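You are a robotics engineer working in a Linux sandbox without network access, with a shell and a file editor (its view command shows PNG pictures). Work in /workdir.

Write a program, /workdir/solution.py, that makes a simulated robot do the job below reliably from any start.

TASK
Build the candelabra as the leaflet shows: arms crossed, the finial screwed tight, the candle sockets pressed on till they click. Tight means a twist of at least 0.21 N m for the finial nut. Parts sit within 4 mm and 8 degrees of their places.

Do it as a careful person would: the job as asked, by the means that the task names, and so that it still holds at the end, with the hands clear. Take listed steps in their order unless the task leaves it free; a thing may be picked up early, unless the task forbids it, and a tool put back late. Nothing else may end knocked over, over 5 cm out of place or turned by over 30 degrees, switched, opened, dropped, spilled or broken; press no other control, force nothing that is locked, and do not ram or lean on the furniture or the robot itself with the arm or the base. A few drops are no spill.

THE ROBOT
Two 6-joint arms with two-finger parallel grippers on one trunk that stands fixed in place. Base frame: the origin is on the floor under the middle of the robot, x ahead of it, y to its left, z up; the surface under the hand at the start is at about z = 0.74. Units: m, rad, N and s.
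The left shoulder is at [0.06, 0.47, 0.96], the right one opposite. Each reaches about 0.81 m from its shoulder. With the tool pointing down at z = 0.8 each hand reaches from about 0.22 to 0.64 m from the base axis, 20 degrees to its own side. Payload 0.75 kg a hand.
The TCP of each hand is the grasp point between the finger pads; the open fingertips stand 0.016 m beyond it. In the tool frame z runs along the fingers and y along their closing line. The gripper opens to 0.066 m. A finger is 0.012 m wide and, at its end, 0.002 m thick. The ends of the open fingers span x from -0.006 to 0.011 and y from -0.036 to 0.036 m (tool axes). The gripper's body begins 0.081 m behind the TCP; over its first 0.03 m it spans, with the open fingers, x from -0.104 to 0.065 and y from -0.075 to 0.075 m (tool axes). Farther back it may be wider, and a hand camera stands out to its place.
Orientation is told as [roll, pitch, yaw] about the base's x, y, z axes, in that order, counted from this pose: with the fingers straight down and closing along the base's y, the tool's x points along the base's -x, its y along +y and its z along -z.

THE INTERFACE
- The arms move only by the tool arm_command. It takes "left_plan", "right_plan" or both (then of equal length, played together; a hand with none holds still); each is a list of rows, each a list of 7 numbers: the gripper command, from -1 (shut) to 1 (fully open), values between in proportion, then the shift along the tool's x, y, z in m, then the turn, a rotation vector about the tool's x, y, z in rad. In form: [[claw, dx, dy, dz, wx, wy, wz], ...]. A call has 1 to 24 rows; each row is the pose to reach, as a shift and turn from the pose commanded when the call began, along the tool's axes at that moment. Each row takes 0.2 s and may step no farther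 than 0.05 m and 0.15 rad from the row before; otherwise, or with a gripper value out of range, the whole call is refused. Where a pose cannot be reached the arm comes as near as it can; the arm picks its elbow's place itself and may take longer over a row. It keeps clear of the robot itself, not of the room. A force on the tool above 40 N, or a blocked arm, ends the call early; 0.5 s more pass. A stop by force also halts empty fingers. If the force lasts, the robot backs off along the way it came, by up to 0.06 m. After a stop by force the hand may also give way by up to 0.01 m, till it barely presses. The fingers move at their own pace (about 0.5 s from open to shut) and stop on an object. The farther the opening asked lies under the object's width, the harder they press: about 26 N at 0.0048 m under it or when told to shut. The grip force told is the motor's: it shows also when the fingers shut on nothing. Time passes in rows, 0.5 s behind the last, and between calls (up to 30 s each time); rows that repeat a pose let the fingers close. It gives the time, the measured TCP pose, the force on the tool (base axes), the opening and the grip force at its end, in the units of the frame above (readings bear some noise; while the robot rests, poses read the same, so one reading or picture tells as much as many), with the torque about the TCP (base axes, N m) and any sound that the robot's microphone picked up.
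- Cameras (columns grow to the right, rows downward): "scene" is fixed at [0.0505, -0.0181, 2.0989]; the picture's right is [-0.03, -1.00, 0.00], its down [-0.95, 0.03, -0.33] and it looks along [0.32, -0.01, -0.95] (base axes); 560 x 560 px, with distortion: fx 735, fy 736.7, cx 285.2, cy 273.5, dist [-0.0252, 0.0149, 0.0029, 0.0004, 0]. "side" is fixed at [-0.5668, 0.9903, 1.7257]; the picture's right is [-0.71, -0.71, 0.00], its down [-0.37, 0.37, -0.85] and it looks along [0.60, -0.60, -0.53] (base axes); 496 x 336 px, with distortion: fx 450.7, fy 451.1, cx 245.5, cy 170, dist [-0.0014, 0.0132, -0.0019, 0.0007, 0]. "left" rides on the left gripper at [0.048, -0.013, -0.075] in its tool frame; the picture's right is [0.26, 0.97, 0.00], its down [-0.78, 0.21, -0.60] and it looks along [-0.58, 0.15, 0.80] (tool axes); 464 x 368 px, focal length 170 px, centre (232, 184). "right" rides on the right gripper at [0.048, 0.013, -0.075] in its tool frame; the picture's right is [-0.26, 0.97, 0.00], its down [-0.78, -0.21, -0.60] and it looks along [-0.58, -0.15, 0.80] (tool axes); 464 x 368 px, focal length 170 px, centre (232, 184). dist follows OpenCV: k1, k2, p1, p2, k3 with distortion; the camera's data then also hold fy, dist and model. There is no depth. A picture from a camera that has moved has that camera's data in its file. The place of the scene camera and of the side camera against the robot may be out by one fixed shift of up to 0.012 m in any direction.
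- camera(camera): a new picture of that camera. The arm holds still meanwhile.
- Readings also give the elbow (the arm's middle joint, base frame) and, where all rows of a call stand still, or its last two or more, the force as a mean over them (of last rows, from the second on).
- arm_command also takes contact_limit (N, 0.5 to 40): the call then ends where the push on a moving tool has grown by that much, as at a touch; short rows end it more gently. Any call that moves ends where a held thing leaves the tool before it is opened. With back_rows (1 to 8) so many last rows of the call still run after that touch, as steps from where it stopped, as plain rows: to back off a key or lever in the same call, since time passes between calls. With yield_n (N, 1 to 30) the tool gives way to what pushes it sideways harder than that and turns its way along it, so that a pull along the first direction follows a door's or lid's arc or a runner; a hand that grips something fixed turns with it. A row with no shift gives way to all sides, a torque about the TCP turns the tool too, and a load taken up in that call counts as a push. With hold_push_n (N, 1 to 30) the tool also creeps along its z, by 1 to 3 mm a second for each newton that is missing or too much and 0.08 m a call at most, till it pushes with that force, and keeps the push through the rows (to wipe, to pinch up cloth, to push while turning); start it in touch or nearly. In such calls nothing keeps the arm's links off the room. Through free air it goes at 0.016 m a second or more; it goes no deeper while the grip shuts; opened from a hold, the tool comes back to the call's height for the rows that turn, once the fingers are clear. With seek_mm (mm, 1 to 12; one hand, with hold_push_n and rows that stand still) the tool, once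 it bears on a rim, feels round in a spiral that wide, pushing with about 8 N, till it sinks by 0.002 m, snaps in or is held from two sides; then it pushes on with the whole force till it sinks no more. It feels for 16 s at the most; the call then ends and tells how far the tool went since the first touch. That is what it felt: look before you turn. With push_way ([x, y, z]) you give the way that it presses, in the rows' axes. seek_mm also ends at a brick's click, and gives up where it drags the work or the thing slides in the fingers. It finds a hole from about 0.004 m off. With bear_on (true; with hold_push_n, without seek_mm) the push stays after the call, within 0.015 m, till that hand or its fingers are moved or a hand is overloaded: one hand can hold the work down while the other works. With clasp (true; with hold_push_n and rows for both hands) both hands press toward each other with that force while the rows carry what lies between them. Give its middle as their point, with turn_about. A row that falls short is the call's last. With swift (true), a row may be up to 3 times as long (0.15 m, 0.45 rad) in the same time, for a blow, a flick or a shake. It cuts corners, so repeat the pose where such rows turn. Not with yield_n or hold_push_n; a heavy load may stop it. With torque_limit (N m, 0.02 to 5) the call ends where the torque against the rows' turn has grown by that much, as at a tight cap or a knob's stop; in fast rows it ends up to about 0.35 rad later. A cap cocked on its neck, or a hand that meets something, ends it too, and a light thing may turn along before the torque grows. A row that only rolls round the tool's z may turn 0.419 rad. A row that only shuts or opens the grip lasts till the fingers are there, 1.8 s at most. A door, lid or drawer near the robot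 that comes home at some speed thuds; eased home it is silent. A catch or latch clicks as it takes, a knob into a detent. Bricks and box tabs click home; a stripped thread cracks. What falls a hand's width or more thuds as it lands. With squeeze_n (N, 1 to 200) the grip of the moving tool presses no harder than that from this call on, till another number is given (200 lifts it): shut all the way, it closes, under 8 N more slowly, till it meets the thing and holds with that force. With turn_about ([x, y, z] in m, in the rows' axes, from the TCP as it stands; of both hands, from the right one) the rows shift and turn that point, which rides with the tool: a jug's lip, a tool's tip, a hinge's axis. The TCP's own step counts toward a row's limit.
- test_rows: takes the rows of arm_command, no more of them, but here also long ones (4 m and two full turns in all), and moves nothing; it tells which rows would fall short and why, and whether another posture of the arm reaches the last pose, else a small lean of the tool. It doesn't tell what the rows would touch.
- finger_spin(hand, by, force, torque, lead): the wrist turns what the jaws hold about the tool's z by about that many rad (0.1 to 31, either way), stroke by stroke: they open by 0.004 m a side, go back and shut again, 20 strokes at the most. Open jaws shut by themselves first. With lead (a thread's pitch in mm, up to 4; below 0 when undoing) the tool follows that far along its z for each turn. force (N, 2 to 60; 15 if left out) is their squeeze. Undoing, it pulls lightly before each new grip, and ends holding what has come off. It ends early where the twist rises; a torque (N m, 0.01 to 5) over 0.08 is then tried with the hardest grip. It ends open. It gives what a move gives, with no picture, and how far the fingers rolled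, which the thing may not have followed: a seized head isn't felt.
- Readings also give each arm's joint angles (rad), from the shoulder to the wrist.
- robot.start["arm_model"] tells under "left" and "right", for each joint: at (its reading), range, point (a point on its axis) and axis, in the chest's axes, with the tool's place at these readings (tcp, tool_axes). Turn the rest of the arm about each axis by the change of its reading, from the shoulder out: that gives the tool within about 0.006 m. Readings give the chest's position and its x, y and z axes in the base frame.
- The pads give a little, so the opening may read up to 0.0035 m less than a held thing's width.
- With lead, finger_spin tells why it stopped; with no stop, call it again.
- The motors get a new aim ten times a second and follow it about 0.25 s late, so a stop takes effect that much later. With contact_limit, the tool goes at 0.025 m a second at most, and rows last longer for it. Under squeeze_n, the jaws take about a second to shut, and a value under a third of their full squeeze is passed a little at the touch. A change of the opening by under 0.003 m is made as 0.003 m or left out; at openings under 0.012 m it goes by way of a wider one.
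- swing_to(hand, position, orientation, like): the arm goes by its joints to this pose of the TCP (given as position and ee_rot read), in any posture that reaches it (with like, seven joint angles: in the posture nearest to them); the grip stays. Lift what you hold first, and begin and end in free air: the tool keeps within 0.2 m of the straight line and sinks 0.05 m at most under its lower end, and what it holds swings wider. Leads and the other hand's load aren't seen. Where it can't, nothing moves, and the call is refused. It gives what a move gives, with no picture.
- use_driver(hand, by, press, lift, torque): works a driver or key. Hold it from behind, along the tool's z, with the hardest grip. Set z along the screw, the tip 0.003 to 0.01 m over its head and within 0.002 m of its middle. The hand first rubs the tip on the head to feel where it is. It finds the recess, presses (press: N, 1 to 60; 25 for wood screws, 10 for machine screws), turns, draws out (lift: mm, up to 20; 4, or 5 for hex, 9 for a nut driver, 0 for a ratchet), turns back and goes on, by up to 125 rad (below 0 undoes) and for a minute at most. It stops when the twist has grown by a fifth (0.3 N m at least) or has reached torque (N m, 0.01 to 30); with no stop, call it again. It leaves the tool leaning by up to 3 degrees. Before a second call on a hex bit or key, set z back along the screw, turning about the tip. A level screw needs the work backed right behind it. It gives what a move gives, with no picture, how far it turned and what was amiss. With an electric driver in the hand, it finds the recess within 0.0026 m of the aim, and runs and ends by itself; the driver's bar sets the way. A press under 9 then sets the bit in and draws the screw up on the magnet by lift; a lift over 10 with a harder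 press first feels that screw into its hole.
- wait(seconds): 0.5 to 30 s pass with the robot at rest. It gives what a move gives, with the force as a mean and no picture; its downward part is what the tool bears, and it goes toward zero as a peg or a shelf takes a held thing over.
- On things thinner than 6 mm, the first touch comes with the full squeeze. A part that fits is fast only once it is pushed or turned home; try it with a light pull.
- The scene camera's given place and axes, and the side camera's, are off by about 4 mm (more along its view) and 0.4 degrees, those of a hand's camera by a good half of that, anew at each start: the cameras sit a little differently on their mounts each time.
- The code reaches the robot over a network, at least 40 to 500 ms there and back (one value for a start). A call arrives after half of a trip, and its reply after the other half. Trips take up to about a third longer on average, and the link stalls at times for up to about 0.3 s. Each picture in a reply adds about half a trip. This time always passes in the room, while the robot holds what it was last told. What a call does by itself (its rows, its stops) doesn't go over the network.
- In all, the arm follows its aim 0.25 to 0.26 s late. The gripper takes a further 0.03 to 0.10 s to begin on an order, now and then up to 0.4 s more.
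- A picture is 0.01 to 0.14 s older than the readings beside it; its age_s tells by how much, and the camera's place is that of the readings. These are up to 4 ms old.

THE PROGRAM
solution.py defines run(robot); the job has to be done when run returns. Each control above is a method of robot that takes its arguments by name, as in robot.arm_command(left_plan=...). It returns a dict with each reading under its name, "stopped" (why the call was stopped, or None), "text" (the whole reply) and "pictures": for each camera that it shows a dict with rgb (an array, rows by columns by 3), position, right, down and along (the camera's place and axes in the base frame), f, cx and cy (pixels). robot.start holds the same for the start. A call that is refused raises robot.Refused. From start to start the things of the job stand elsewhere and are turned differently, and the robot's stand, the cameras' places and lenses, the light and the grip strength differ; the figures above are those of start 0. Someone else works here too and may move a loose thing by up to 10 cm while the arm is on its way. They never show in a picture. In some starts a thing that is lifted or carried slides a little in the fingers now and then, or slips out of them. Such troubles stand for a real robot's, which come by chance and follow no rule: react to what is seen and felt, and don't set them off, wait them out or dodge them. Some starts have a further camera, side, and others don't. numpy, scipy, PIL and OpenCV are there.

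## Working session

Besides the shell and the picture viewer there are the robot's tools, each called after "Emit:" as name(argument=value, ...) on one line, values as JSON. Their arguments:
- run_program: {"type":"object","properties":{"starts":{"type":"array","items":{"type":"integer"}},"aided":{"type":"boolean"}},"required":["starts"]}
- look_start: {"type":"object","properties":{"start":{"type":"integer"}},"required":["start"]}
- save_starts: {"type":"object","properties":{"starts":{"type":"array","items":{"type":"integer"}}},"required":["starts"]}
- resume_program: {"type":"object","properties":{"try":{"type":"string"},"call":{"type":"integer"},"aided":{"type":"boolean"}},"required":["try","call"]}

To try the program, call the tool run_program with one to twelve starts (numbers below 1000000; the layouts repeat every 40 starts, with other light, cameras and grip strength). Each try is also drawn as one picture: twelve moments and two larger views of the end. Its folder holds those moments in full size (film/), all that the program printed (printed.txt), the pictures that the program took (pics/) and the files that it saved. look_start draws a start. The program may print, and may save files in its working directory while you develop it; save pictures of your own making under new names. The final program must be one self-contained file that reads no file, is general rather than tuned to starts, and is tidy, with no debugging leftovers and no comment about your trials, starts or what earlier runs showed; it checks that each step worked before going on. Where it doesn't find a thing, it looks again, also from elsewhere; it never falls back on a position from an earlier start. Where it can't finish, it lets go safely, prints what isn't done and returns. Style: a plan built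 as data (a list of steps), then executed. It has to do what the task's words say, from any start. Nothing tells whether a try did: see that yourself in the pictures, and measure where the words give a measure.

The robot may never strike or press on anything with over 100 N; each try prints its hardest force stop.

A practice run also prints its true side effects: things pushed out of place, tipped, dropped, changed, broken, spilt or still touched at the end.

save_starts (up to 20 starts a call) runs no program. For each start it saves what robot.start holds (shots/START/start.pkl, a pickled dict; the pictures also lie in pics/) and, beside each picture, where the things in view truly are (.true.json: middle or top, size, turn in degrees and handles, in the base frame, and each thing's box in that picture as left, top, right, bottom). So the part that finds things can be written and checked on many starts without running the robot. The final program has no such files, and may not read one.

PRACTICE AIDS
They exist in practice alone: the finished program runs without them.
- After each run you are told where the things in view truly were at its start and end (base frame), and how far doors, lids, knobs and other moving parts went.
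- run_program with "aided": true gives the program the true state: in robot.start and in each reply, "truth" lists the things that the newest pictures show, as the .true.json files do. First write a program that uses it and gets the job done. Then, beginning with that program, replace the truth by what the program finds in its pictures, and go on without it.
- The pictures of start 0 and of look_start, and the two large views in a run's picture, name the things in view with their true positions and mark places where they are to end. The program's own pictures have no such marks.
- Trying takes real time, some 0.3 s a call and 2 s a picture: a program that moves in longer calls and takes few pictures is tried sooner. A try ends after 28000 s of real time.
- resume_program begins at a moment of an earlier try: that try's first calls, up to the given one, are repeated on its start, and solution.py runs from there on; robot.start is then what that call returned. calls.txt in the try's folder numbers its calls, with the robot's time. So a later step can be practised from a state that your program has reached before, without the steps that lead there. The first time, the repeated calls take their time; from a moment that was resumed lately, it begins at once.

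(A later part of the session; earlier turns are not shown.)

View /workdir/v/a.png

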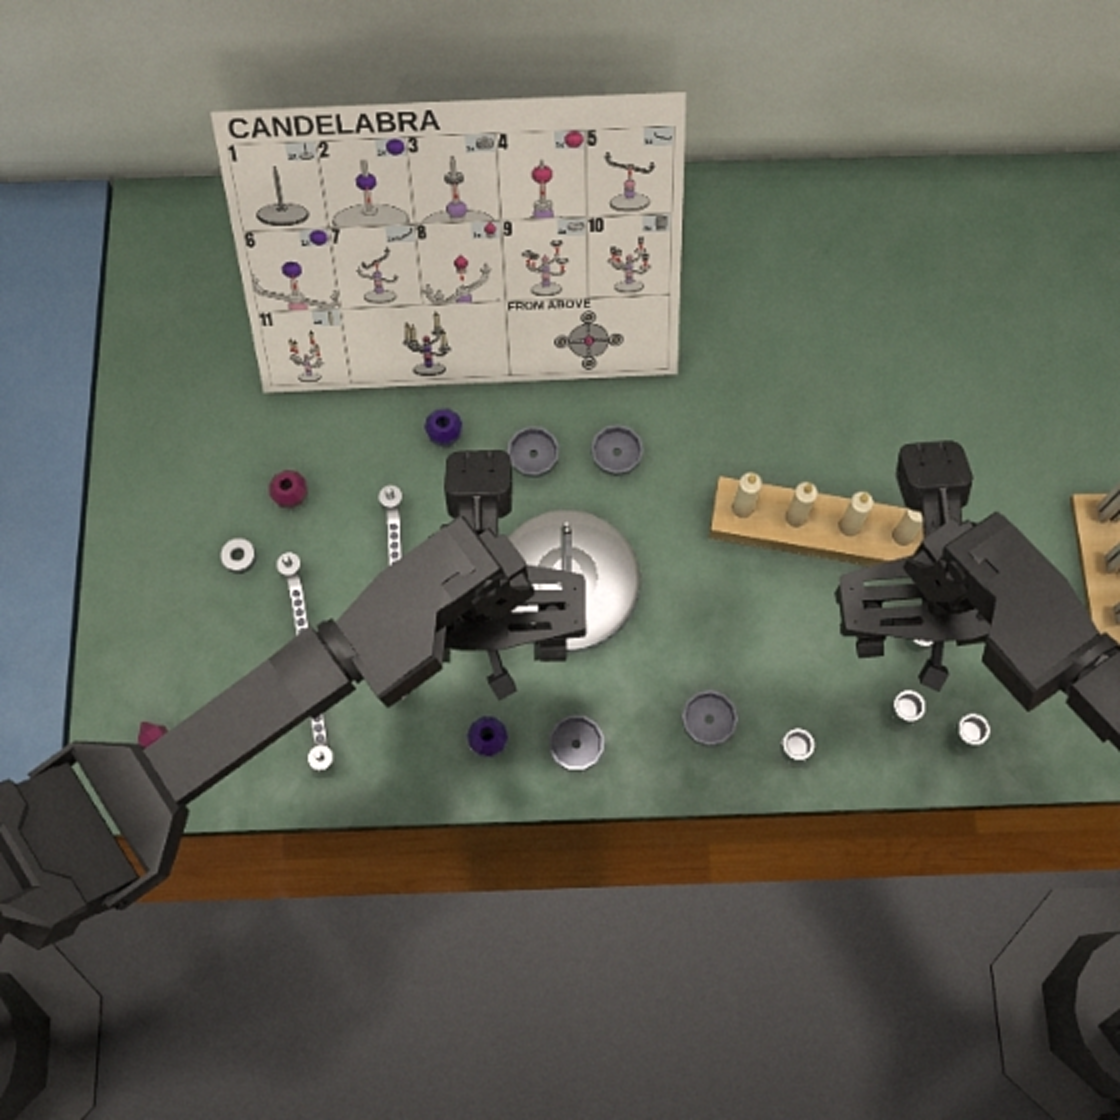

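View /workdir/v/b.png

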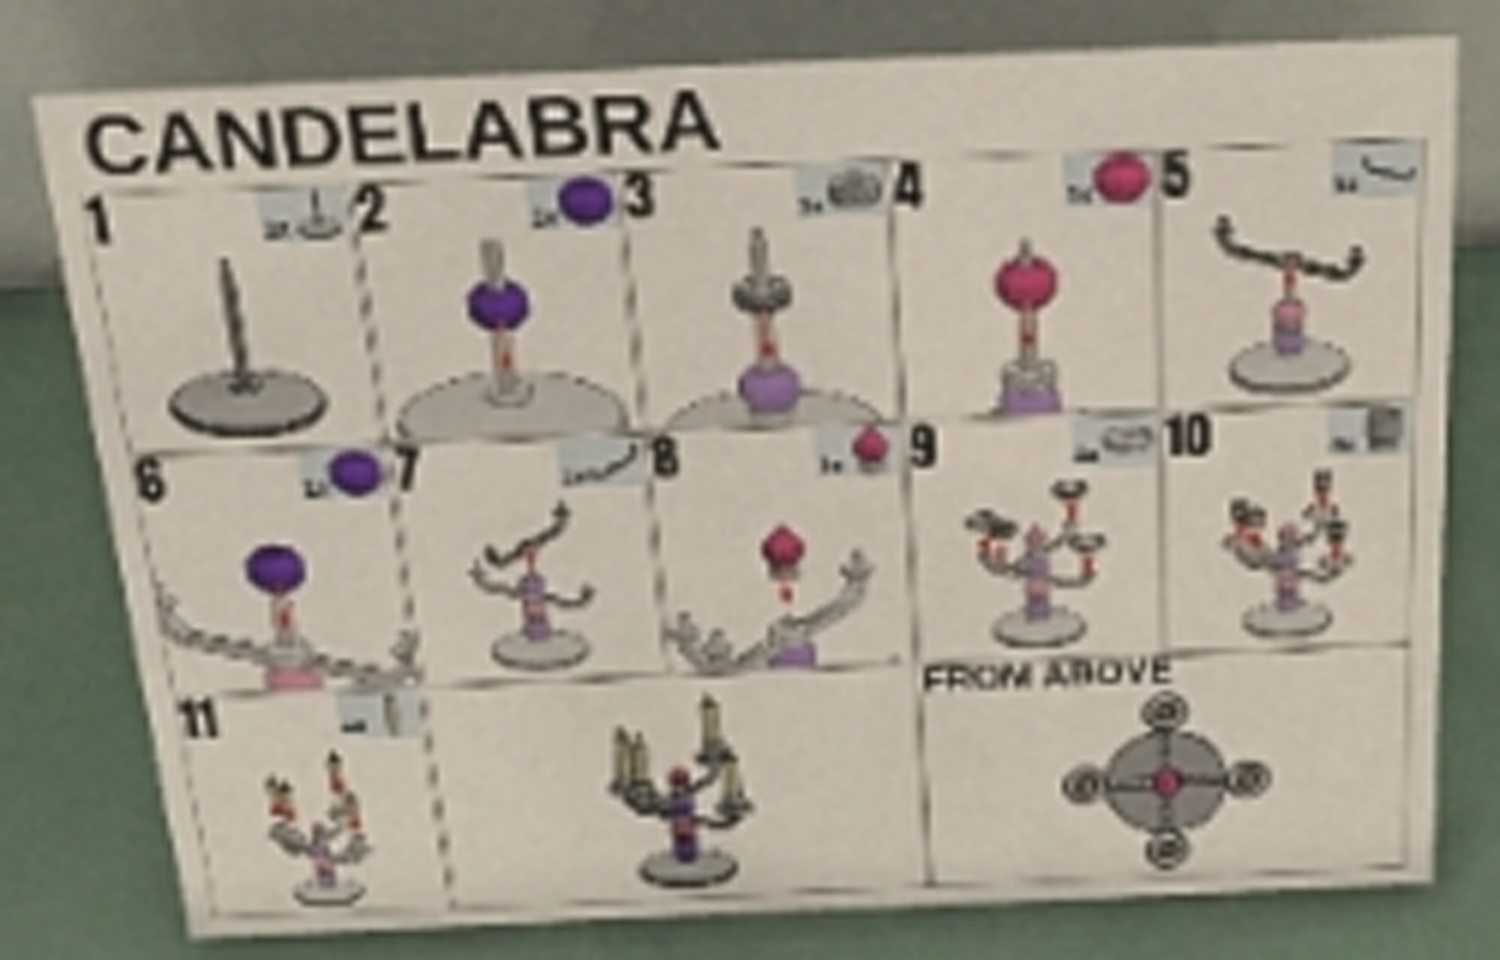

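View /workdir/v/c.png

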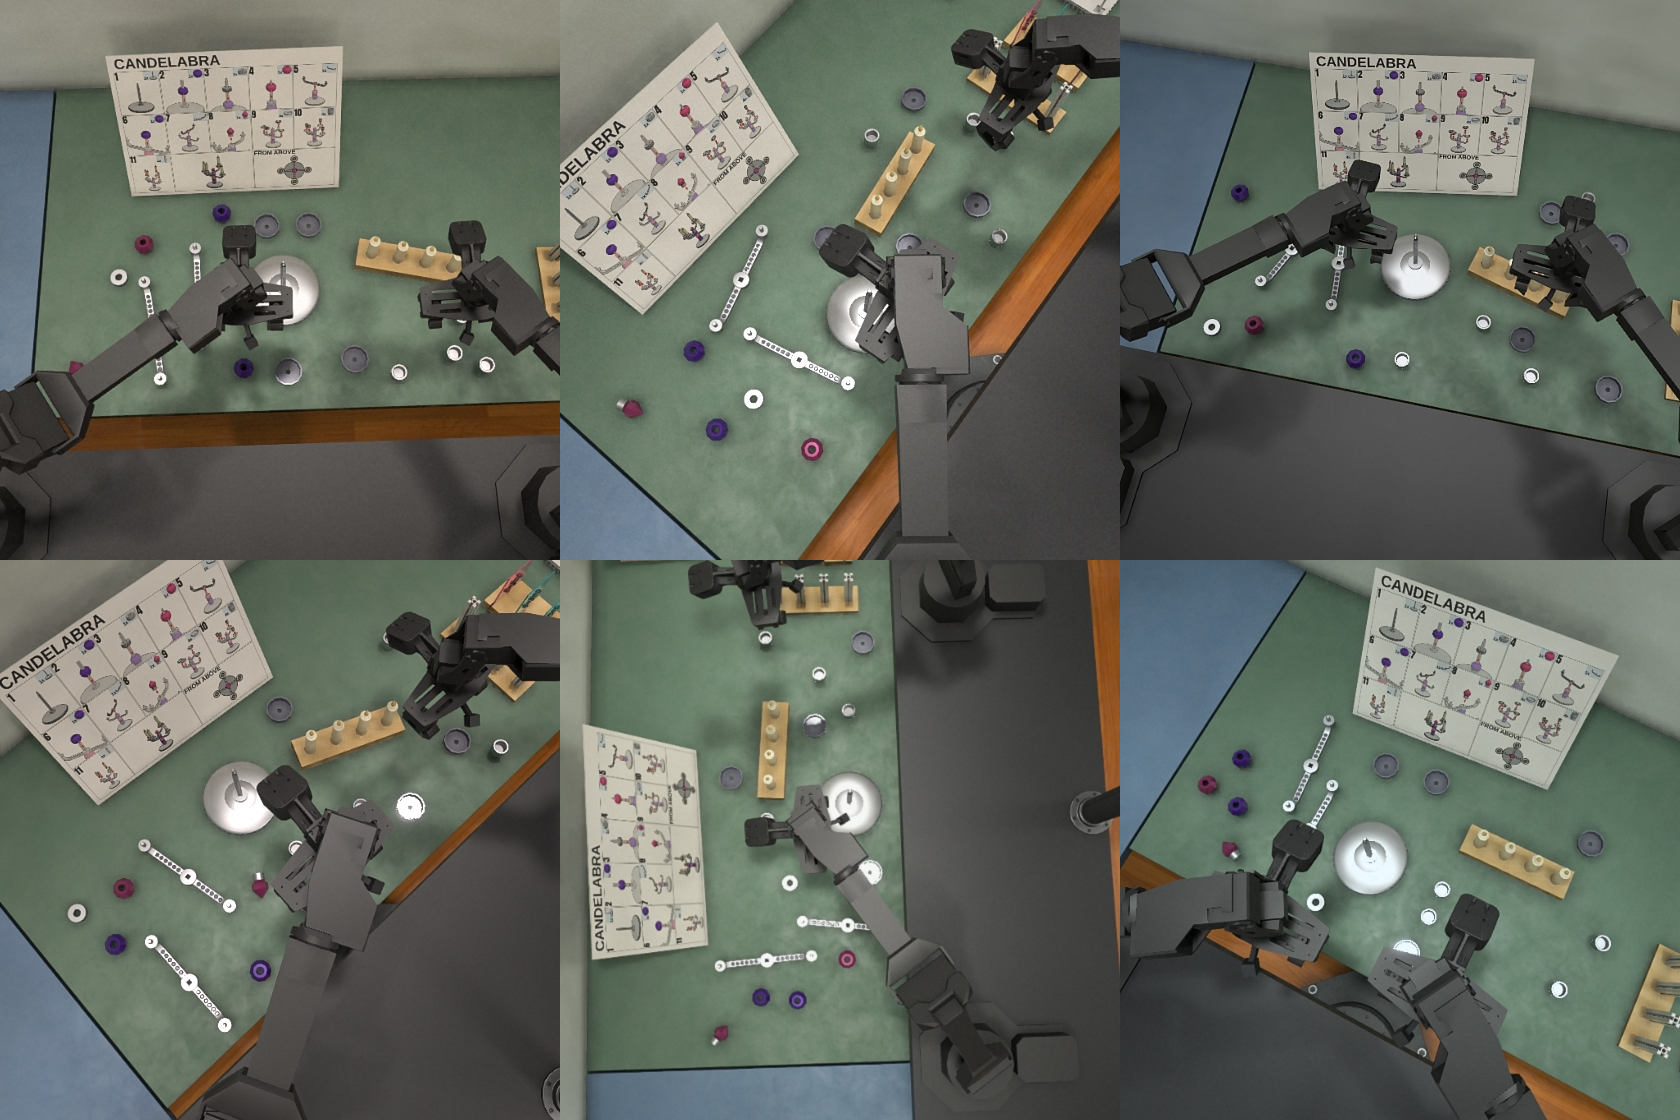

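View /workdir/v/d.png

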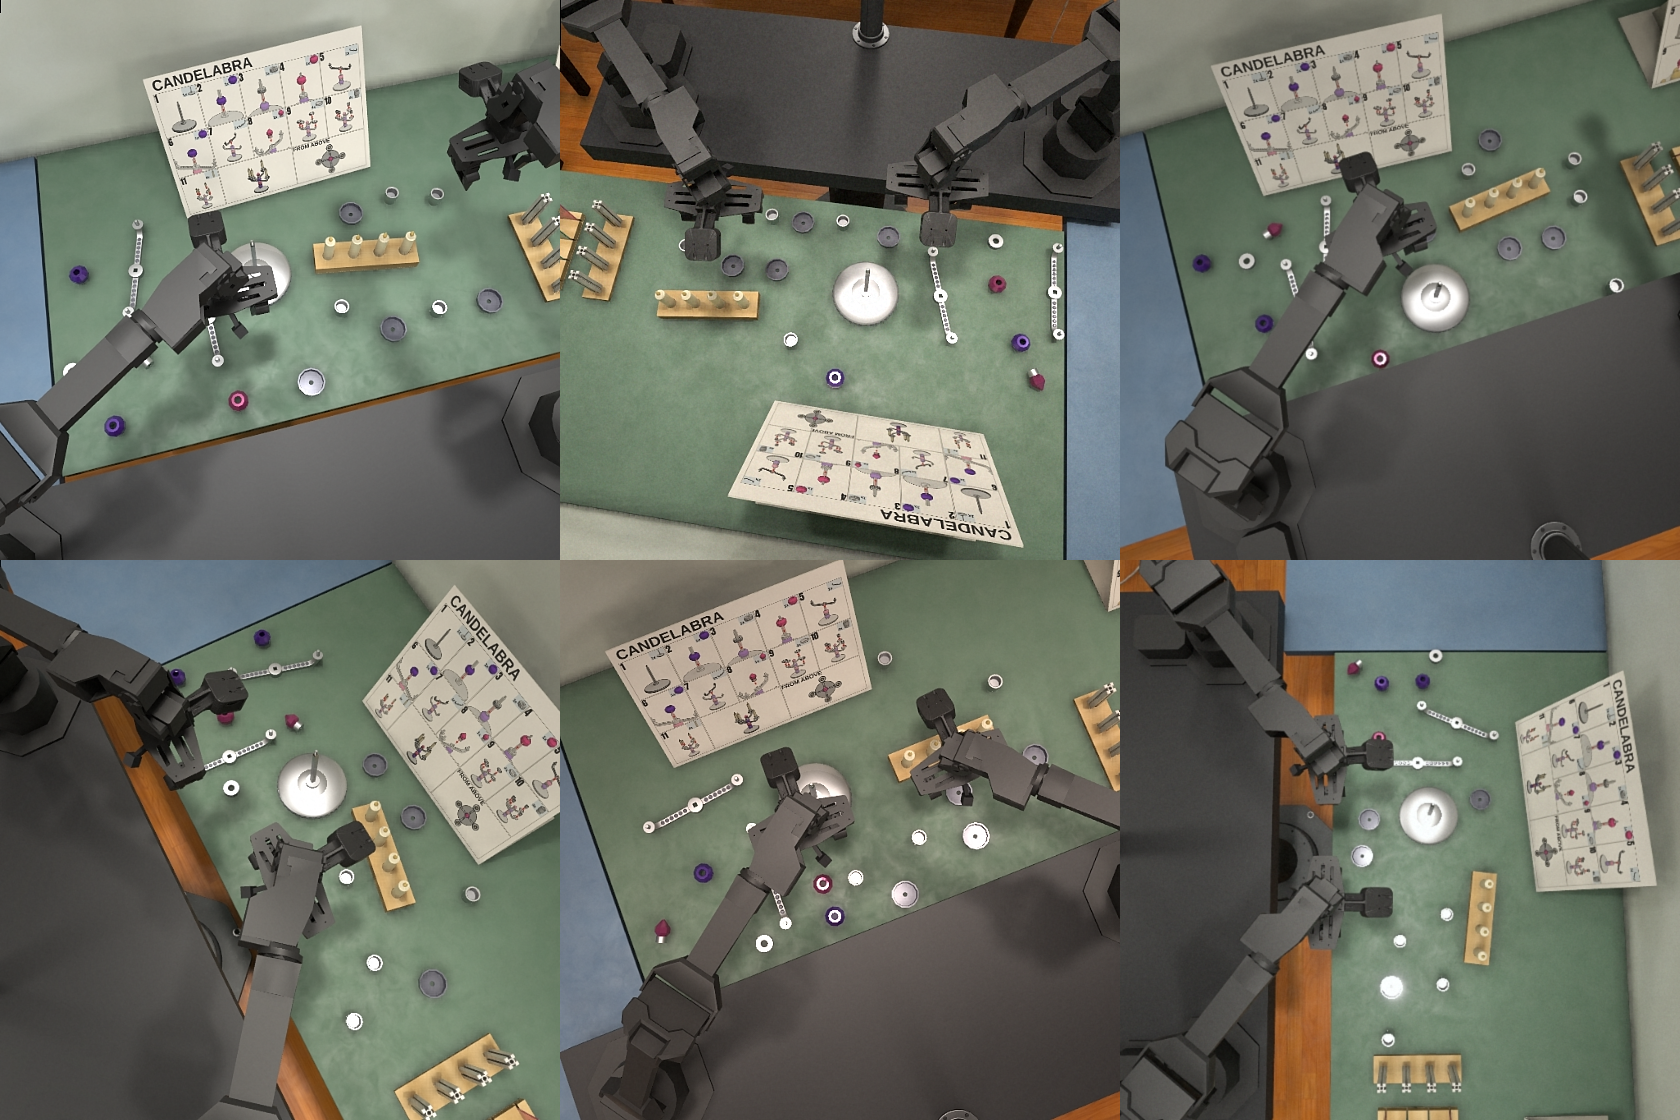

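```bash
cd /workdir; cat > stats.py <<'E'
import json,glob,pickle,numpy as np,collections
allt=collections.defaultdict(list)
for i in range(40):
    seen={}
    for f in glob.glob(f'shots/{i}/pics/*.true.json'):
        for t in json.load(open(f))['things']:
            seen[(t['name'],tuple(t['centre']))]=t
    s=pickle.load(open(f'shots/{i}/start.pkl','rb'))
    c=collections.Counter(k[0] for k in seen)
    foot=[t for t in seen.values() if t['name']=='candelabra foot']
    fin=[t for t in seen.values() if t['name']=='finial nut']
    print(i,len(s['pictures']),foot[0]['centre'],foot[0]['yaw'],foot[0]['foot_top_z'],[ (f['centre'],f['yaw'],f['tilt']) for f in fin],sorted(c.values()), s['pictures']['scene']['position'],s['chest position'])
    for t in seen.values(): allt[t['name']].append(t)
for n,ts in allt.items():
    c=np.array([t['centre'] for t in ts])
    print(n,len(ts),c.min(0),c.max(0),set(tuple(t['size']) for t in ts),set(t['tilt'] for t in ts),set(k for t in ts for k in t))
E
python3 stats.py
```

```text
0 4 [0.476, -0.028, 0.824] 102.0 [0.74, 0.909] [([0.331, 0.359, 0.755], -145.0, 90)] [1, 1, 1, 2, 3, 4, 4] [ 0.0505 -0.0181  2.0989] [0.0001, -0.0, 0.96]
1 4 [0.41, 0.08, 0.824] 0.0 [0.74, 0.909] [([0.622, 0.461, 0.755], 16.0, 90)] [1, 1, 1, 2, 3, 4, 4] [0.2963 0.2937 1.8077] [-0.0, 0.0, 0.96]
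2 4 [0.467, 0.036, 0.824] 14.0 [0.74, 0.909] [([0.367, 0.462, 0.755], -134.0, 90)] [1, 1, 1, 2, 3, 4, 4] [-0.0534 -0.0655  2.1025] [-0.0001, -0.0001, 0.9601]
3 4 [0.515, 0.042, 0.824] 144.0 [0.74, 0.909] [([0.368, 0.127, 0.755], -34.0, 90)] [1, 1, 1, 2, 3, 4, 4] [0.2326 0.1783 1.791 ] [0.0, -0.0002, 0.9601]
4 4 [0.283, -0.046, 0.824] 148.0 [0.74, 0.909] [([0.565, 0.427, 0.755], 50.0, 90)] [1, 1, 1, 2, 3, 4, 4] [0.3098 0.1805 2.2214] [-0.0, 0.0, 0.9601]
5 4 [0.445, 0.118, 0.824] 93.0 [0.74, 0.909] [([0.334, 0.361, 0.755], -109.0, 90)] [1, 1, 1, 2, 3, 4, 4] [ 0.2878 -0.0295  1.8006] [0.0001, -0.0001, 0.96]
6 4 [0.491, -0.027, 0.824] 175.0 [0.74, 0.909] [([0.375, 0.221, 0.755], -147.0, 90)] [1, 1, 1, 2, 3, 4, 4] [0.0808 0.0174 1.7654] [-0.0001, -0.0, 0.9602]
7 4 [0.406, 0.068, 0.824] 3.0 [0.74, 0.909] [([0.541, 0.433, 0.755], -149.0, 90)] [1, 1, 1, 2, 3, 4, 4] [0.6941 0.0781 1.7784] [-0.0001, -0.0001, 0.9601]
8 4 [0.287, 0.05, 0.824] 69.0 [0.74, 0.909] [([0.527, 0.328, 0.755], 108.0, 90)] [1, 1, 1, 2, 3, 4, 4] [0.1301 0.1623 1.8723] [-0.0001, 0.0, 0.9598]
9 4 [0.498, 0.084, 0.824] 90.0 [0.74, 0.909] [([0.531, 0.227, 0.755], -70.0, 90)] [1, 1, 1, 2, 3, 4, 4] [ 0.2472 -0.2569  1.7801] [0.0002, -0.0002, 0.96]
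10 4 [0.447, 0.018, 0.824] -157.0 [0.74, 0.909] [([0.316, 0.379, 0.755], 154.0, 90)] [1, 1, 1, 2, 3, 4, 4] [0.2075 0.0512 2.1571] [0.0, -0.0001, 0.96]
11 4 [0.531, 0.072, 0.824] -96.0 [0.74, 0.909] [([0.349, 0.445, 0.755], 44.0, 90)] [1, 1, 1, 2, 3, 4, 4] [ 0.4611 -0.0914  1.8656] [-0.0002, 0.0, 0.9597]
12 4 [0.447, 0.074, 0.824] -20.0 [0.74, 0.909] [([0.345, 0.333, 0.755], -43.0, 90)] [1, 1, 1, 2, 3, 4, 4] [0.7325 0.1038 1.8143] [-0.0001, -0.0002, 0.9601]
13 4 [0.487, -0.018, 0.824] -1.0 [0.74, 0.909] [([0.515, 0.313, 0.755], -57.0, 90)] [1, 1, 1, 2, 3, 4, 4] [0.1466 0.1241 1.8128] [-0.0001, -0.0002, 0.96]
14 4 [0.344, 0.125, 0.824] 72.0 [0.74, 0.909] [([0.496, 0.43, 0.755], 18.0, 90)] [1, 1, 1, 2, 3, 4, 4] [-0.0293 -0.2102  2.0886] [0.0001, 0.0, 0.9601]
15 4 [0.425, -0.047, 0.824] -97.0 [0.74, 0.909] [([0.341, 0.077, 0.755], 22.0, 90)] [1, 1, 1, 2, 3, 4, 4] [0.1587 0.0736 1.7925] [0.0, -0.0, 0.9598]
16 4 [0.553, -0.009, 0.824] 177.0 [0.74, 0.909] [([0.595, 0.198, 0.755], -84.0, 90)] [1, 1, 1, 2, 3, 4, 4] [0.2404 0.0236 1.8381] [0.0, 0.0001, 0.9599]
17 4 [0.461, 0.034, 0.824] 101.0 [0.74, 0.909] [([0.334, 0.351, 0.755], 152.0, 90)] [1, 1, 1, 2, 3, 4, 4] [ 0.0534 -0.2212  1.751 ] [0.0, -0.0001, 0.96]
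18 4 [0.376, 0.004, 0.824] -93.0 [0.74, 0.909] [([0.3, 0.369, 0.755], -125.0, 90)] [1, 1, 1, 2, 3, 4, 4] [0.0069 0.0105 2.1356] [0.0002, 0.0, 0.9602]
19 4 [0.307, 0.002, 0.824] 63.0 [0.74, 0.909] [([0.324, 0.267, 0.755], 4.0, 90)] [1, 1, 1, 2, 3, 4, 4] [ 0.0879 -0.0543  1.7768] [0.0, -0.0, 0.9601]
20 4 [0.429, 0.133, 0.824] -85.0 [0.74, 0.909] [([0.41, 0.403, 0.755], -120.0, 90)] [1, 1, 1, 2, 3, 4, 4] [ 0.1779 -0.0027  1.8134] [-0.0001, 0.0001, 0.96]
21 4 [0.308, 0.147, 0.824] -179.0 [0.74, 0.909] [([0.525, 0.405, 0.755], 33.0, 90)] [1, 1, 1, 2, 3, 4, 4] [0.519  0.0775 1.8171] [-0.0002, 0.0002, 0.9599]
22 4 [0.341, 0.062, 0.824] -95.0 [0.74, 0.909] [([0.226, 0.125, 0.755], 93.0, 90)] [1, 1, 1, 2, 3, 4, 4] [0.132  0.1263 1.8073] [-0.0, 0.0001, 0.9601]
23 4 [0.397, 0.083, 0.824] -166.0 [0.74, 0.909] [([0.59, 0.355, 0.755], -159.0, 90)] [1, 1, 1, 2, 3, 4, 4] [ 0.5768 -0.0971  1.8378] [-0.0001, 0.0002, 0.9601]
24 4 [0.527, 0.061, 0.824] 174.0 [0.74, 0.909] [([0.463, 0.352, 0.755], 60.0, 90)] [1, 1, 1, 2, 3, 4, 4] [0.7501 0.2247 1.8237] [-0.0, -0.0001, 0.96]
25 4 [0.469, 0.105, 0.824] 104.0 [0.74, 0.909] [([0.345, 0.453, 0.755], 92.0, 90)] [1, 1, 1, 2, 3, 4, 4] [0.0624 0.4442 2.0567] [-0.0001, -0.0002, 0.96]
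26 4 [0.535, -0.023, 0.824] 131.0 [0.74, 0.909] [([0.365, 0.231, 0.755], -169.0, 90)] [1, 1, 1, 2, 3, 4, 4] [0.1738 0.0778 2.0949] [-0.0001, -0.0002, 0.9601]
27 4 [0.354, 0.039, 0.824] -167.0 [0.74, 0.909] [([0.378, 0.338, 0.755], 108.0, 90)] [1, 1, 1, 2, 3, 4, 4] [0.2158 0.2147 1.7777] [-0.0001, 0.0001, 0.9599]
28 4 [0.302, -0.062, 0.824] 87.0 [0.74, 0.909] [([0.4, 0.173, 0.755], -177.0, 90)] [1, 1, 1, 2, 3, 4, 4] [0.0852 0.0627 1.7931] [-0.0001, 0.0001, 0.9598]
29 4 [0.523, 0.054, 0.824] 13.0 [0.74, 0.909] [([0.535, 0.281, 0.755], -146.0, 90)] [1, 1, 1, 2, 3, 4, 4] [0.298  0.2971 1.7667] [-0.0001, -0.0, 0.96]
30 4 [0.49, 0.186, 0.824] -94.0 [0.74, 0.909] [([0.446, 0.535, 0.755], -83.0, 90)] [1, 1, 1, 2, 3, 4, 4] [0.1452 0.3371 2.1216] [-0.0001, 0.0, 0.96]
31 4 [0.368, 0.039, 0.824] 141.0 [0.74, 0.909] [([0.315, 0.328, 0.755], 39.0, 90)] [1, 1, 1, 2, 3, 4, 4] [-0.0087  0.1476  2.1145] [-0.0002, -0.0001, 0.96]
32 4 [0.333, 0.051, 0.824] -55.0 [0.74, 0.909] [([0.252, 0.33, 0.755], -162.0, 90)] [1, 1, 1, 2, 3, 4, 4] [-0.0903  0.1324  2.0472] [-0.0001, -0.0001, 0.9599]
33 4 [0.432, 0.083, 0.824] 44.0 [0.74, 0.909] [([0.287, 0.199, 0.755], 104.0, 90)] [1, 1, 1, 2, 3, 4, 4] [0.1974 0.2308 1.8331] [0.0, -0.0, 0.96]
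34 4 [0.409, -0.005, 0.824] -102.0 [0.74, 0.909] [([0.387, 0.393, 0.755], -3.0, 90)] [1, 1, 1, 2, 3, 4, 4] [0.0529 0.09   2.1147] [0.0, -0.0001, 0.96]
35 4 [0.305, 0.044, 0.824] 89.0 [0.74, 0.909] [([0.327, 0.439, 0.755], 17.0, 90)] [1, 1, 1, 2, 3, 4, 4] [ 0.0028 -0.181   2.0775] [0.0, 0.0001, 0.96]
36 4 [0.47, 0.175, 0.824] -166.0 [0.74, 0.909] [([0.638, 0.41, 0.755], 163.0, 90)] [1, 1, 1, 2, 3, 4, 4] [ 0.2932 -0.0847  1.8212] [0.0002, -0.0, 0.96]
37 4 [0.415, 0.101, 0.824] -90.0 [0.74, 0.909] [([0.438, 0.551, 0.755], 149.0, 90)] [1, 1, 1, 2, 3, 4, 4] [0.608  0.2046 1.8263] [-0.0, -0.0001, 0.9599]
38 4 [0.421, 0.047, 0.824] -84.0 [0.74, 0.909] [([0.348, 0.262, 0.755], 157.0, 90)] [1, 1, 1, 2, 3, 4, 4] [0.2046 0.1815 1.8869] [0.0001, 0.0002, 0.9599]
39 4 [0.538, 0.206, 0.824] -99.0 [0.74, 0.909] [([0.325, 0.559, 0.755], 46.0, 90)] [1, 1, 1, 2, 3, 4, 4] [0.2423 0.3243 1.8285] [0.0001, 0.0002, 0.9601]
candelabra foot 40 [ 0.283 -0.062  0.824] [0.553 0.206 0.824] {(0.14, 0.14, 0.169)} {0} {'box', 'tilt', 'yaw', 'centre', 'name', 'size', 'foot_top_z'}
faceted bead 120 [ 0.203 -0.001  0.754] [0.649 0.529 0.754] {(0.038, 0.036, 0.028)} {0} {'box', 'tilt', 'yaw', 'centre', 'name', 'size', 'foot_top_z'}
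gem spacer 40 [0.224 0.096 0.746] [0.61  0.513 0.746] {(0.032, 0.03, 0.013)} {0} {'box', 'tilt', 'yaw', 'centre', 'name', 'size', 'foot_top_z'}
candelabra arm 80 [0.294 0.004 0.763] [0.633 0.501 0.763] {(0.212, 0.029, 0.047)} {0} {'box', 'tilt', 'yaw', 'centre', 'name', 'size', 'foot_top_z'}
drip ring 160 [ 0.203 -0.471  0.747] [0.663 0.278 0.747] {(0.052, 0.052, 0.014)} {0} {'box', 'tilt', 'yaw', 'centre', 'name', 'size', 'foot_top_z'}
taper candle 160 [ 0.4   -0.378  0.8  ] [0.658 0.043 0.8  ] {(0.02, 0.02, 0.109)} {0} {'box', 'tilt', 'yaw', 'centre', 'name', 'size', 'foot_top_z'}
finial nut 40 [0.226 0.077 0.755] [0.638 0.559 0.755] {(0.03, 0.03, 0.044)} {90} {'box', 'tilt', 'yaw', 'centre', 'name', 'size', 'foot_top_z'}
```

Emit:
look_start(start=7)

```text
time: 0.0
left_position: [0.3196, 0.1507, 1.0246]
left_ee_rot: [0.012, 0.009, -0.003]
left_ft_force: [0.0, 0.0, -0.7]
left_wrist_torque: [0.02, 0.01, -0.01]
left_gripper_width: 0.066
left_gripper_force: 0.2
left_joint angles: [0.888, 0.19, 0.0, 1.445, 0.0, 1.524, 0.885]
left_elbow: [0.1331, 0.381, 1.2433]
right_position: [0.3727, -0.1859, 0.9852]
right_ee_rot: [-0.011, 0.012, 0.002]
right_ft_force: [-0.3, -0.1, 0.0]
right_wrist_torque: [-0.01, 0.02, 0.01]
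right_gripper_width: 0.066
right_gripper_force: 0.0
right_joint angles: [0.737, 0.244, 0.0, 1.499, 0.002, 1.414, 0.733]
right_elbow: [0.1562, -0.382, 1.2368]
chest position: [-0.0001, -0.0001, 0.9601]
chest axes: [[1.0, -0.0002, 0.0], [0.0002, 1.0, 0.0], [0.0, 0.0, 1.0]]
pictures: runs/003_start7/pics/000_scene.png, runs/003_start7/pics/000_right.png, runs/003_start7/pics/000_left.png, runs/003_start7/pics/000_side.png
```

View /workdir/runs/003_start7/pics/000_scene.png

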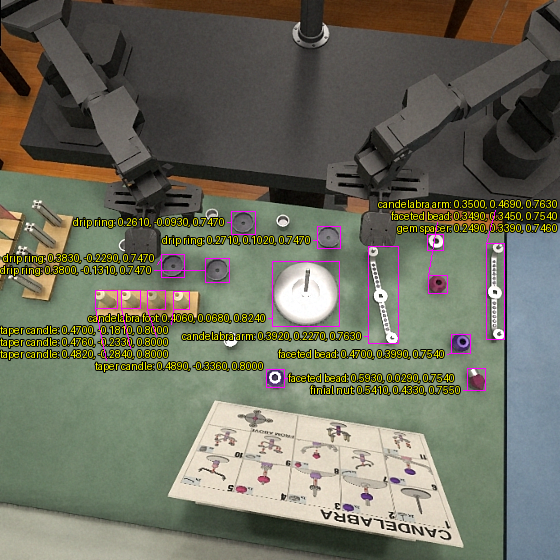

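```bash
cd /workdir; python3 -c "
import pickle,cv2,numpy as np
for i in [7,5]:
  s=pickle.load(open(f'shots/{i}/start.pkl','rb'))
  ims=[cv2.resize(s['pictures'][c]['rgb'][:,:,::-1],None,fx=2,fy=2,interpolation=cv2.INTER_CUBIC) for c in ['left','right']]
  cv2.imwrite(f'v/h{i}.png',np.hstack(ims))
"
```

```text
(no output)
```

View /workdir/v/h7.png

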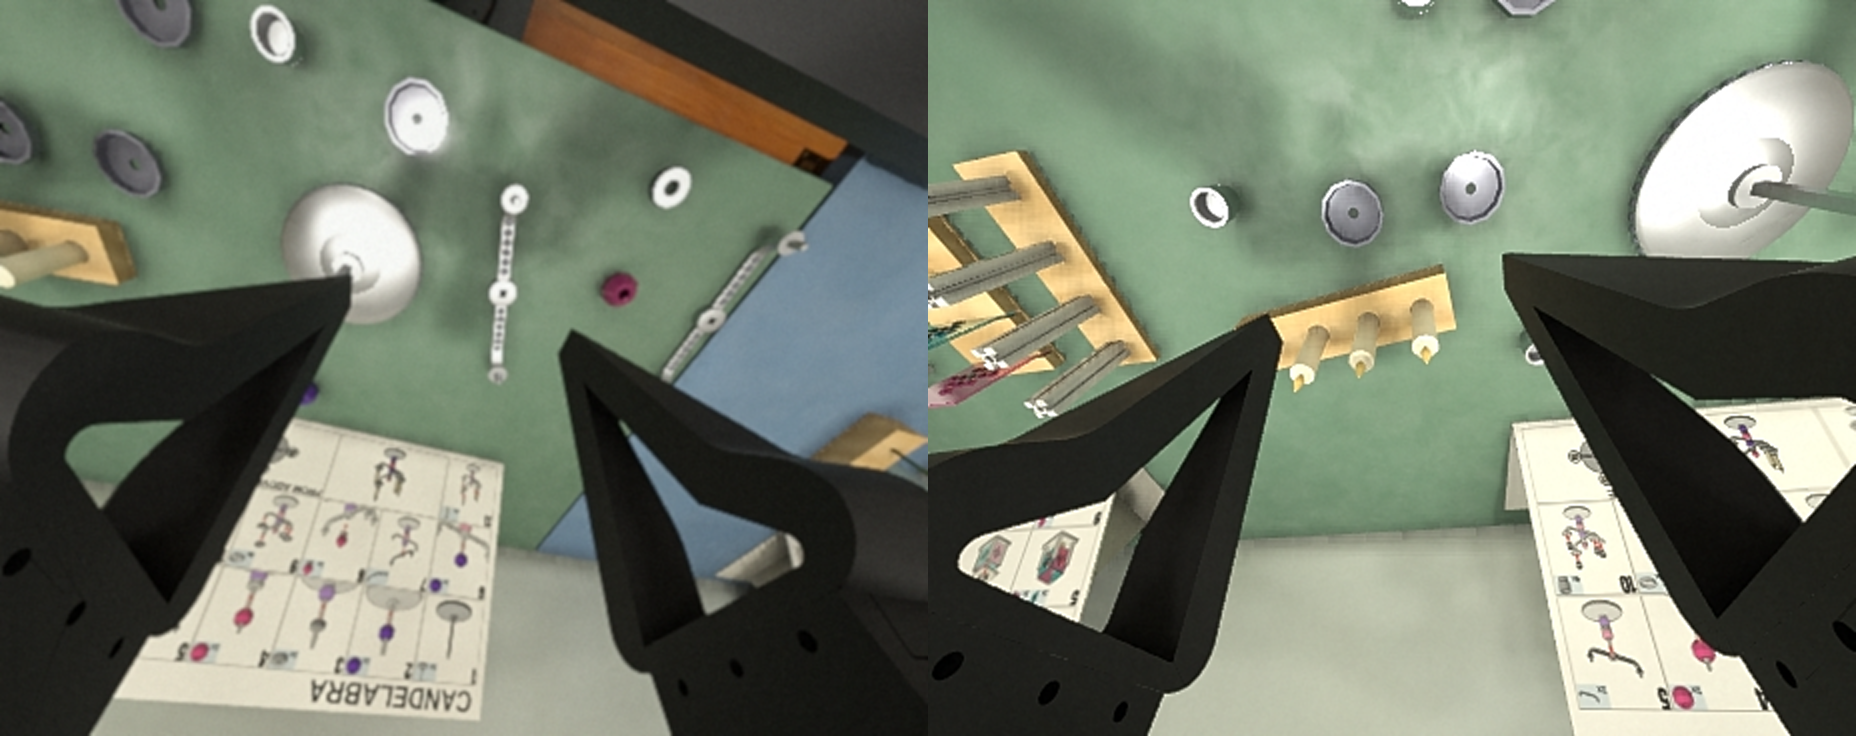

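```bash
cd /workdir; cat > solution.py <<'E'
import numpy as np, time, pickle
from scipy.spatial.transform import Rotation as Rot
R0=np.diag([-1.,1,-1])
def rot(e): return Rot.from_euler('xyz',e).as_matrix()@R0
def run(robot):
    log=[]
    st=robot.start
    print(list(st.keys()))
    print([m for m in dir(robot) if not m.startswith('_')])
    cur={h:(np.array(st[h+'_position']),rot(st[h+'_ee_rot'])) for h in('left','right')}
    def go(h,p,R,claw=1):
        p0,Ra=cur[h]
        d=Ra.T@(np.array(p)-p0); w=Rot.from_matrix(Ra.T@R).as_rotvec()
        n=int(max(1,np.ceil(np.linalg.norm(d)/0.04),np.ceil(np.linalg.norm(w)/0.12)))
        rows=[[claw,*(d*(i+1)/n),*(w*(i+1)/n)] for i in range(n)]
        t=time.time()
        r=robot.arm_command(**{h+'_plan':[[float(x) for x in q] for q in rows]})
        print('goto',h,p,n,time.time()-t,list(r['pictures']),r.keys());print(r['text'])
        cur[h]=(np.array(p),R)
        log.append(r)
        return r
    go('left',[0.25,0.45,1.05],rot([0,0,0]))
    go('right',[0.25,-0.45,1.05],rot([0,0,0]))
    r=robot.camera(camera='scene'); print(r['text']); log.append(r)
    go('left',[0.476-0.06,-0.028,1.0],rot([0,0,0]))
    log.append(robot.camera(camera='left'))
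    go('left',[0.476,-0.028,0.94],rot([0,0,0]))
    log.append(robot.camera(camera='left'))
    go('left',[0.465,0.136,0.94],rot([0,0,0]))
    go('left',[0.465,0.136,0.82],rot([0,0,1.57]))
    log.append(robot.camera(camera='left'))
    go('left',[0.331,0.359,0.85],rot([0,0,0]))
    go('left',[0.331,0.359,0.79],rot([0,0,0]))
    log.append(robot.camera(camera='left'))
    go('left',[0.325,0.05,0.85],rot([0,0,0]))
    go('left',[0.325,0.05,0.79],rot([0,0,0]))
    log.append(robot.camera(camera='left'))
    go('right',[0.32,-0.235,0.85],rot([0,0,0]))
    go('right',[0.32,-0.235,0.79],rot([0,0,0]))
    log.append(robot.camera(camera='right'))
    pickle.dump(log,open('log.pkl','wb'))
E
```

```text
(no output)
```

Emit:
run_program(starts=[0], aided=true)

```text
start 0: the program ran to its end; ended at 28 s after 19 calls; force stops 0; side effects: none; picture: runs/004_start0/film.png
truly, at the start (base frame, m): candelabra foot middle [0.476, -0.028, 0.824], turned 102.0 degrees; faceted bead middle [0.638, 0.089, 0.754], turned 77.0 degrees; gem spacer middle [0.512, 0.29, 0.746], turned 156.0 degrees; faceted bead middle [0.577, 0.242, 0.754], turned 170.0 degrees; candelabra arm middle [0.465, 0.136, 0.763], turned 2.0 degrees; faceted bead middle [0.325, 0.05, 0.754], turned 138.0 degrees; candelabra arm middle [0.401, 0.219, 0.763], turned 10.0 degrees; drip ring middle [0.337, -0.157, 0.747], turned -95.0 degrees; taper candle middle [0.538, -0.201, 0.8], turned -102.0 degrees; drip ring middle [0.609, -0.083, 0.747], turned -5.0 degrees; taper candle middle [0.527, -0.252, 0.8], turned -102.0 degrees; drip ring middle [0.317, -0.032, 0.747], turned 162.0 degrees; taper candle middle [0.516, -0.303, 0.8], turned -102.0 degrees; drip ring middle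 [0.61, 0.0, 0.747], turned 157.0 degrees; taper candle middle [0.505, -0.353, 0.8], turned -102.0 degrees; finial nut middle [0.331, 0.359, 0.755], turned -145.0 degrees
truly, at the end (base frame, m): candelabra foot middle [0.476, -0.028, 0.824], turned 102.0 degrees; faceted bead middle [0.638, 0.089, 0.754], turned 77.0 degrees; gem spacer middle [0.512, 0.29, 0.746], turned 156.0 degrees; faceted bead middle [0.577, 0.242, 0.754], turned 170.0 degrees; candelabra arm middle [0.465, 0.136, 0.763], turned 2.0 degrees; faceted bead middle [0.325, 0.05, 0.754], turned 138.0 degrees; candelabra arm middle [0.401, 0.219, 0.763], turned 10.0 degrees; drip ring middle [0.337, -0.157, 0.747], turned -95.0 degrees; taper candle middle [0.538, -0.201, 0.8], turned -102.0 degrees; drip ring middle [0.609, -0.083, 0.747], turned -5.0 degrees; taper candle middle [0.527, -0.252, 0.8], turned -102.0 degrees; drip ring middle [0.317, -0.032, 0.747], turned 162.0 degrees; taper candle middle [0.516, -0.303, 0.8], turned -102.0 degrees; drip ring middle [0.61, 0.0, 0.747], turned 157.0 degrees; taper candle middle [0.505, -0.353, 0.8], turned -102.0 degrees; finial nut middle [0.331, 0.359, 0.755], turned -145.0 degrees
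ext', 'time', 'left_position', 'left_ee_rot', 'left_ft_force', 'left_wrist_torque', 'left_gripper_width', 'left_gripper_force', 'left_joint angles', 'left_elbow', 'right_position', 'right_ee_rot', 'right_ft_force', 'right_wrist_torque', 'right_gripper_width', 'right_gripper_force', 'right_joint angles', 'right_elbow', "right joints allow a turn about the tool's z of", 'chest position', 'chest axes', 'truth', 'pictures'])
time: 26.1
left_position: [0.254, 0.1048, 0.8505]
left_ee_rot: [-0.016, -0.012, 0.0]
left_ft_force: [0.9, -0.2, 2.3]
left_wrist_torque: [0.08, 0.03, -0.03]
left_gripper_width: 0.066
left_gripper_force: 0.1
left_joint angles: [1.084, 0.363, 0.0, 1.808, -0.003, 0.951, 1.086]
left_elbow: [0.1361, 0.3269, 1.2189]
right_position: [0.3188, -0.2369, 0.8525]
right_ee_rot: [-0.001, 0.002, -0.002]
right_ft_force: [-0.9, -0.6, 0.3]
right_wrist_torque: [-0.04, 0.08, -0.01]
right_gripper_width: 0.066
right_gripper_force: 0.0
right_joint angles: [0.733, 0.197, 0.0, 2.061, 0.0, 0.888, 0.733]
right_elbow: [0.147, -0.392, 1.2431]
right joints allow a turn about the tool's z of: [2.269, -3.665]
chest position: [0.0001, -0.0, 0.96]
chest axes: [[1.0, 0.0, 0.0], [0.0, 1.0, 0.0], [0.0, 0.0, 1.0]]
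goto right [0.32, -0.235, 0.79] 2 0.23450636863708496 [] dict_keys(['stopped', 'text', 'time', 'left_position', 'left_ee_rot', 'left_ft_force', 'left_wrist_torque', 'left_gripper_width', 'left_gripper_force', 'left_joint angles', 'left_elbow', 'right_position', 'right_ee_rot', 'right_ft_force', 'right_wrist_torque', 'right_gripper_width', 'right_gripper_force', 'right_joint angles', 'right_elbow', "right joints allow a turn about the tool's z of", 'chest position', 'chest axes', 'truth', 'pictures'])
time: 27.1
left_position: [0.2539, 0.1049, 0.8503]
left_ee_rot: [-0.016, -0.012, 0.0]
left_ft_force: [0.7, 0.1, 1.3]
left_wrist_torque: [0.08, -0.01, -0.01]
left_gripper_width: 0.066
left_gripper_force: 0.1
left_joint angles: [1.084, 0.363, 0.0, 1.808, -0.003, 0.951, 1.086]
left_elbow: [0.1361, 0.3269, 1.2189]
right_position: [0.3224, -0.2331, 0.795]
right_ee_rot: [0.005, -0.007, 0.0]
right_ft_force: [1.2, 0.6, 0.8]
right_wrist_torque: [-0.01, 0.04, 0.03]
right_gripper_width: 0.066
right_gripper_force: 0.1
right_joint angles: [0.735, 0.342, 0.0, 2.091, 0.0, 0.702, 0.733]
right_elbow: [0.176, -0.3649, 1.2229]
right joints allow a turn about the tool's z of: [2.269, -3.665]
chest position: [0.0001, -0.0, 0.96]
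chest axes: [[1.0, 0.0, 0.0], [0.0, 1.0, 0.0], [0.0, 0.0, 1.0]]
```

```bash
cd /workdir; ls -R runs/004_start0 | head -70; cat runs/004_start0/calls.txt; grep -E "^goto|left_position|left_ee_rot|allow" runs/004_start0/printed.txt | cut -c1-100; head -3 runs/004_start0/printed.txt
```

```text
runs/004_start0:
calls.txt
film
film.png
log.pkl
pics
printed.txt
solution.py

runs/004_start0/film:
00_0s.png
01_0s.png
02_5s.png
03_5s.png
04_11s.png
05_11s.png
06_19s.png
07_19s.png
08_24s.png
09_24s.png
10_28s.png
11_28s.png

runs/004_start0/pics:
000_left.json
000_left.png
000_right.json
000_right.png
000_scene.json
000_scene.png
000_side.json
000_side.png
003_scene.json
003_scene.png
005_left.json
005_left.png
007_left.json
007_left.png
011_left.json
011_left.png
015_left.json
015_left.png
018_left.json
018_left.png
022_right.json
022_right.png
1 2.8 s arm_command
2 4.5 s arm_command
3 4.7 s camera
4 8.0 s arm_command
5 8.2 s camera
6 9.2 s arm_command
7 9.4 s camera
8 11.3 s arm_command
9 14.8 s arm_command
10 15.0 s camera
11 18.6 s arm_command
12 19.7 s arm_command
13 19.8 s camera
14 22.4 s arm_command
15 23.5 s arm_command
16 23.7 s camera
17 26.1 s arm_command
18 27.1 s arm_command
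19 27.3 s camera
['stopped', 'text', 'time', 'left_position', 'left_ee_rot', 'left_ft_force', 'left_wrist_torque', 'l
goto left [0.25, 0.45, 1.05] 11 0.5758185386657715 [] dict_keys(['stopped', 'text', 'time', 'left_po
left_position: [0.2502, 0.4496, 1.0472]
left_ee_rot: [-0.012, -0.005, 0.0]
left joints allow a turn about the tool's z of: [3.142, -2.967]
goto right [0.25, -0.45, 1.05] 5 0.35164570808410645 [] dict_keys(['stopped', 'text', 'time', 'left_
left_position: [0.2491, 0.4497, 1.0471]
left_ee_rot: [-0.018, -0.005, 0.0]
right joints allow a turn about the tool's z of: [2.967, -3.142]
goto left [0.416, -0.028, 1.0] 13 0.6872081756591797 [] dict_keys(['stopped', 'text', 'time', 'left_
left_position: [0.3966, 0.0314, 1.0122]
left_ee_rot: [-0.011, -0.003, -0.002]
left joints allow a turn about the tool's z of: [3.84, -2.094]
goto left [0.476, -0.028, 0.94] 3 0.23279786109924316 [] dict_keys(['stopped', 'text', 'time', 'left
left_position: [0.4018, 0.0307, 1.0012]
left_ee_rot: [-0.005, 0.0, 0.0]
left joints allow a turn about the tool's z of: [3.84, -2.094]
goto left [0.465, 0.136, 0.94] 5 0.4158456325531006 [] dict_keys(['stopped', 'text', 'time', 'left_p
left_position: [0.3936, 0.193, 0.9948]
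left_ee_rot: [0.002, 0.009, 0.002]
left joints allow a turn about the tool's z of: [3.665, -2.269]
goto left [0.465, 0.136, 0.82] 14 0.823570966720581 [] dict_keys(['stopped', 'text', 'time', 'left_p
left_position: [0.3927, 0.1924, 0.8839]
left_ee_rot: [-0.007, 0.019, 1.566]
left joints allow a turn about the tool's z of: [5.236, -0.698]
goto left [0.331, 0.359, 0.85] 14 0.7174072265625 [] dict_keys(['stopped', 'text', 'time', 'left_pos
left_position: [0.2579, 0.4135, 0.9035]
left_ee_rot: [-0.019, -0.009, 0.0]
left joints allow a turn about the tool's z of: [3.316, -2.793]
goto left [0.331, 0.359, 0.79] 2 0.39917659759521484 [] dict_keys(['stopped', 'text', 'time', 'left_
left_position: [0.2591, 0.414, 0.8478]
left_ee_rot: [-0.017, -0.016, 0.0]
left joints allow a turn about the tool's z of: [3.316, -2.793]
goto left [0.325, 0.05, 0.85] 8 0.5277800559997559 [] dict_keys(['stopped', 'text', 'time', 'left_po
left_position: [0.2521, 0.1087, 0.9096]
left_ee_rot: [-0.005, -0.009, 0.0]
left joints allow a turn about the tool's z of: [4.014, -1.92]
goto left [0.325, 0.05, 0.79] 2 0.24223947525024414 [] dict_keys(['stopped', 'text', 'time', 'left_p
left_position: [0.2541, 0.1044, 0.8515]
left_ee_rot: [-0.016, -0.012, 0.0]
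left joints allow a turn about the tool's z of: [4.014, -1.92]
goto right [0.32, -0.235, 0.85] 8 0.57930588722229 [] dict_keys(['stopped', 'text', 'time', 'left_po
left_position: [0.254, 0.1048, 0.8505]
left_ee_rot: [-0.016, -0.012, 0.0]
right joints allow a turn about the tool's z of: [2.269, -3.665]
goto right [0.32, -0.235, 0.79] 2 0.23450636863708496 [] dict_keys(['stopped', 'text', 'time', 'left
left_position: [0.2539, 0.1049, 0.8503]
left_ee_rot: [-0.016, -0.012, 0.0]
right joints allow a turn about the tool's z of: [2.269, -3.665]
['stopped', 'text', 'time', 'left_position', 'left_ee_rot', 'left_ft_force', 'left_wrist_torque', 'left_gripper_width', 'left_gripper_force', 'left_joint angles', 'left_elbow', 'right_position', 'right_ee_rot', 'right_ft_force', 'right_wrist_torque', 'right_gripper_width', 'right_gripper_force', 'right_joint angles', 'right_elbow', 'chest position', 'chest axes', 'truth', 'pictures', 'arm_model']
['Refused', 'start']
goto left [0.25, 0.45, 1.05] 11 0.5758185386657715 [] dict_keys(['stopped', 'text', 'time', 'left_position', 'left_ee_rot', 'left_ft_force', 'left_wrist_torque', 'left_gripper_width', 'left_gripper_force', 'left_joint angles', 'left_elbow', 'right_position', 'right_ee_rot', 'right_ft_force', 'right_wrist_torque', 'right_gripper_width', 'right_gripper_force', 'right_joint angles', 'right_elbow', "left joints allow a turn about the tool's z of", 'chest position', 'chest axes', 'truth', 'pictures'])
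```

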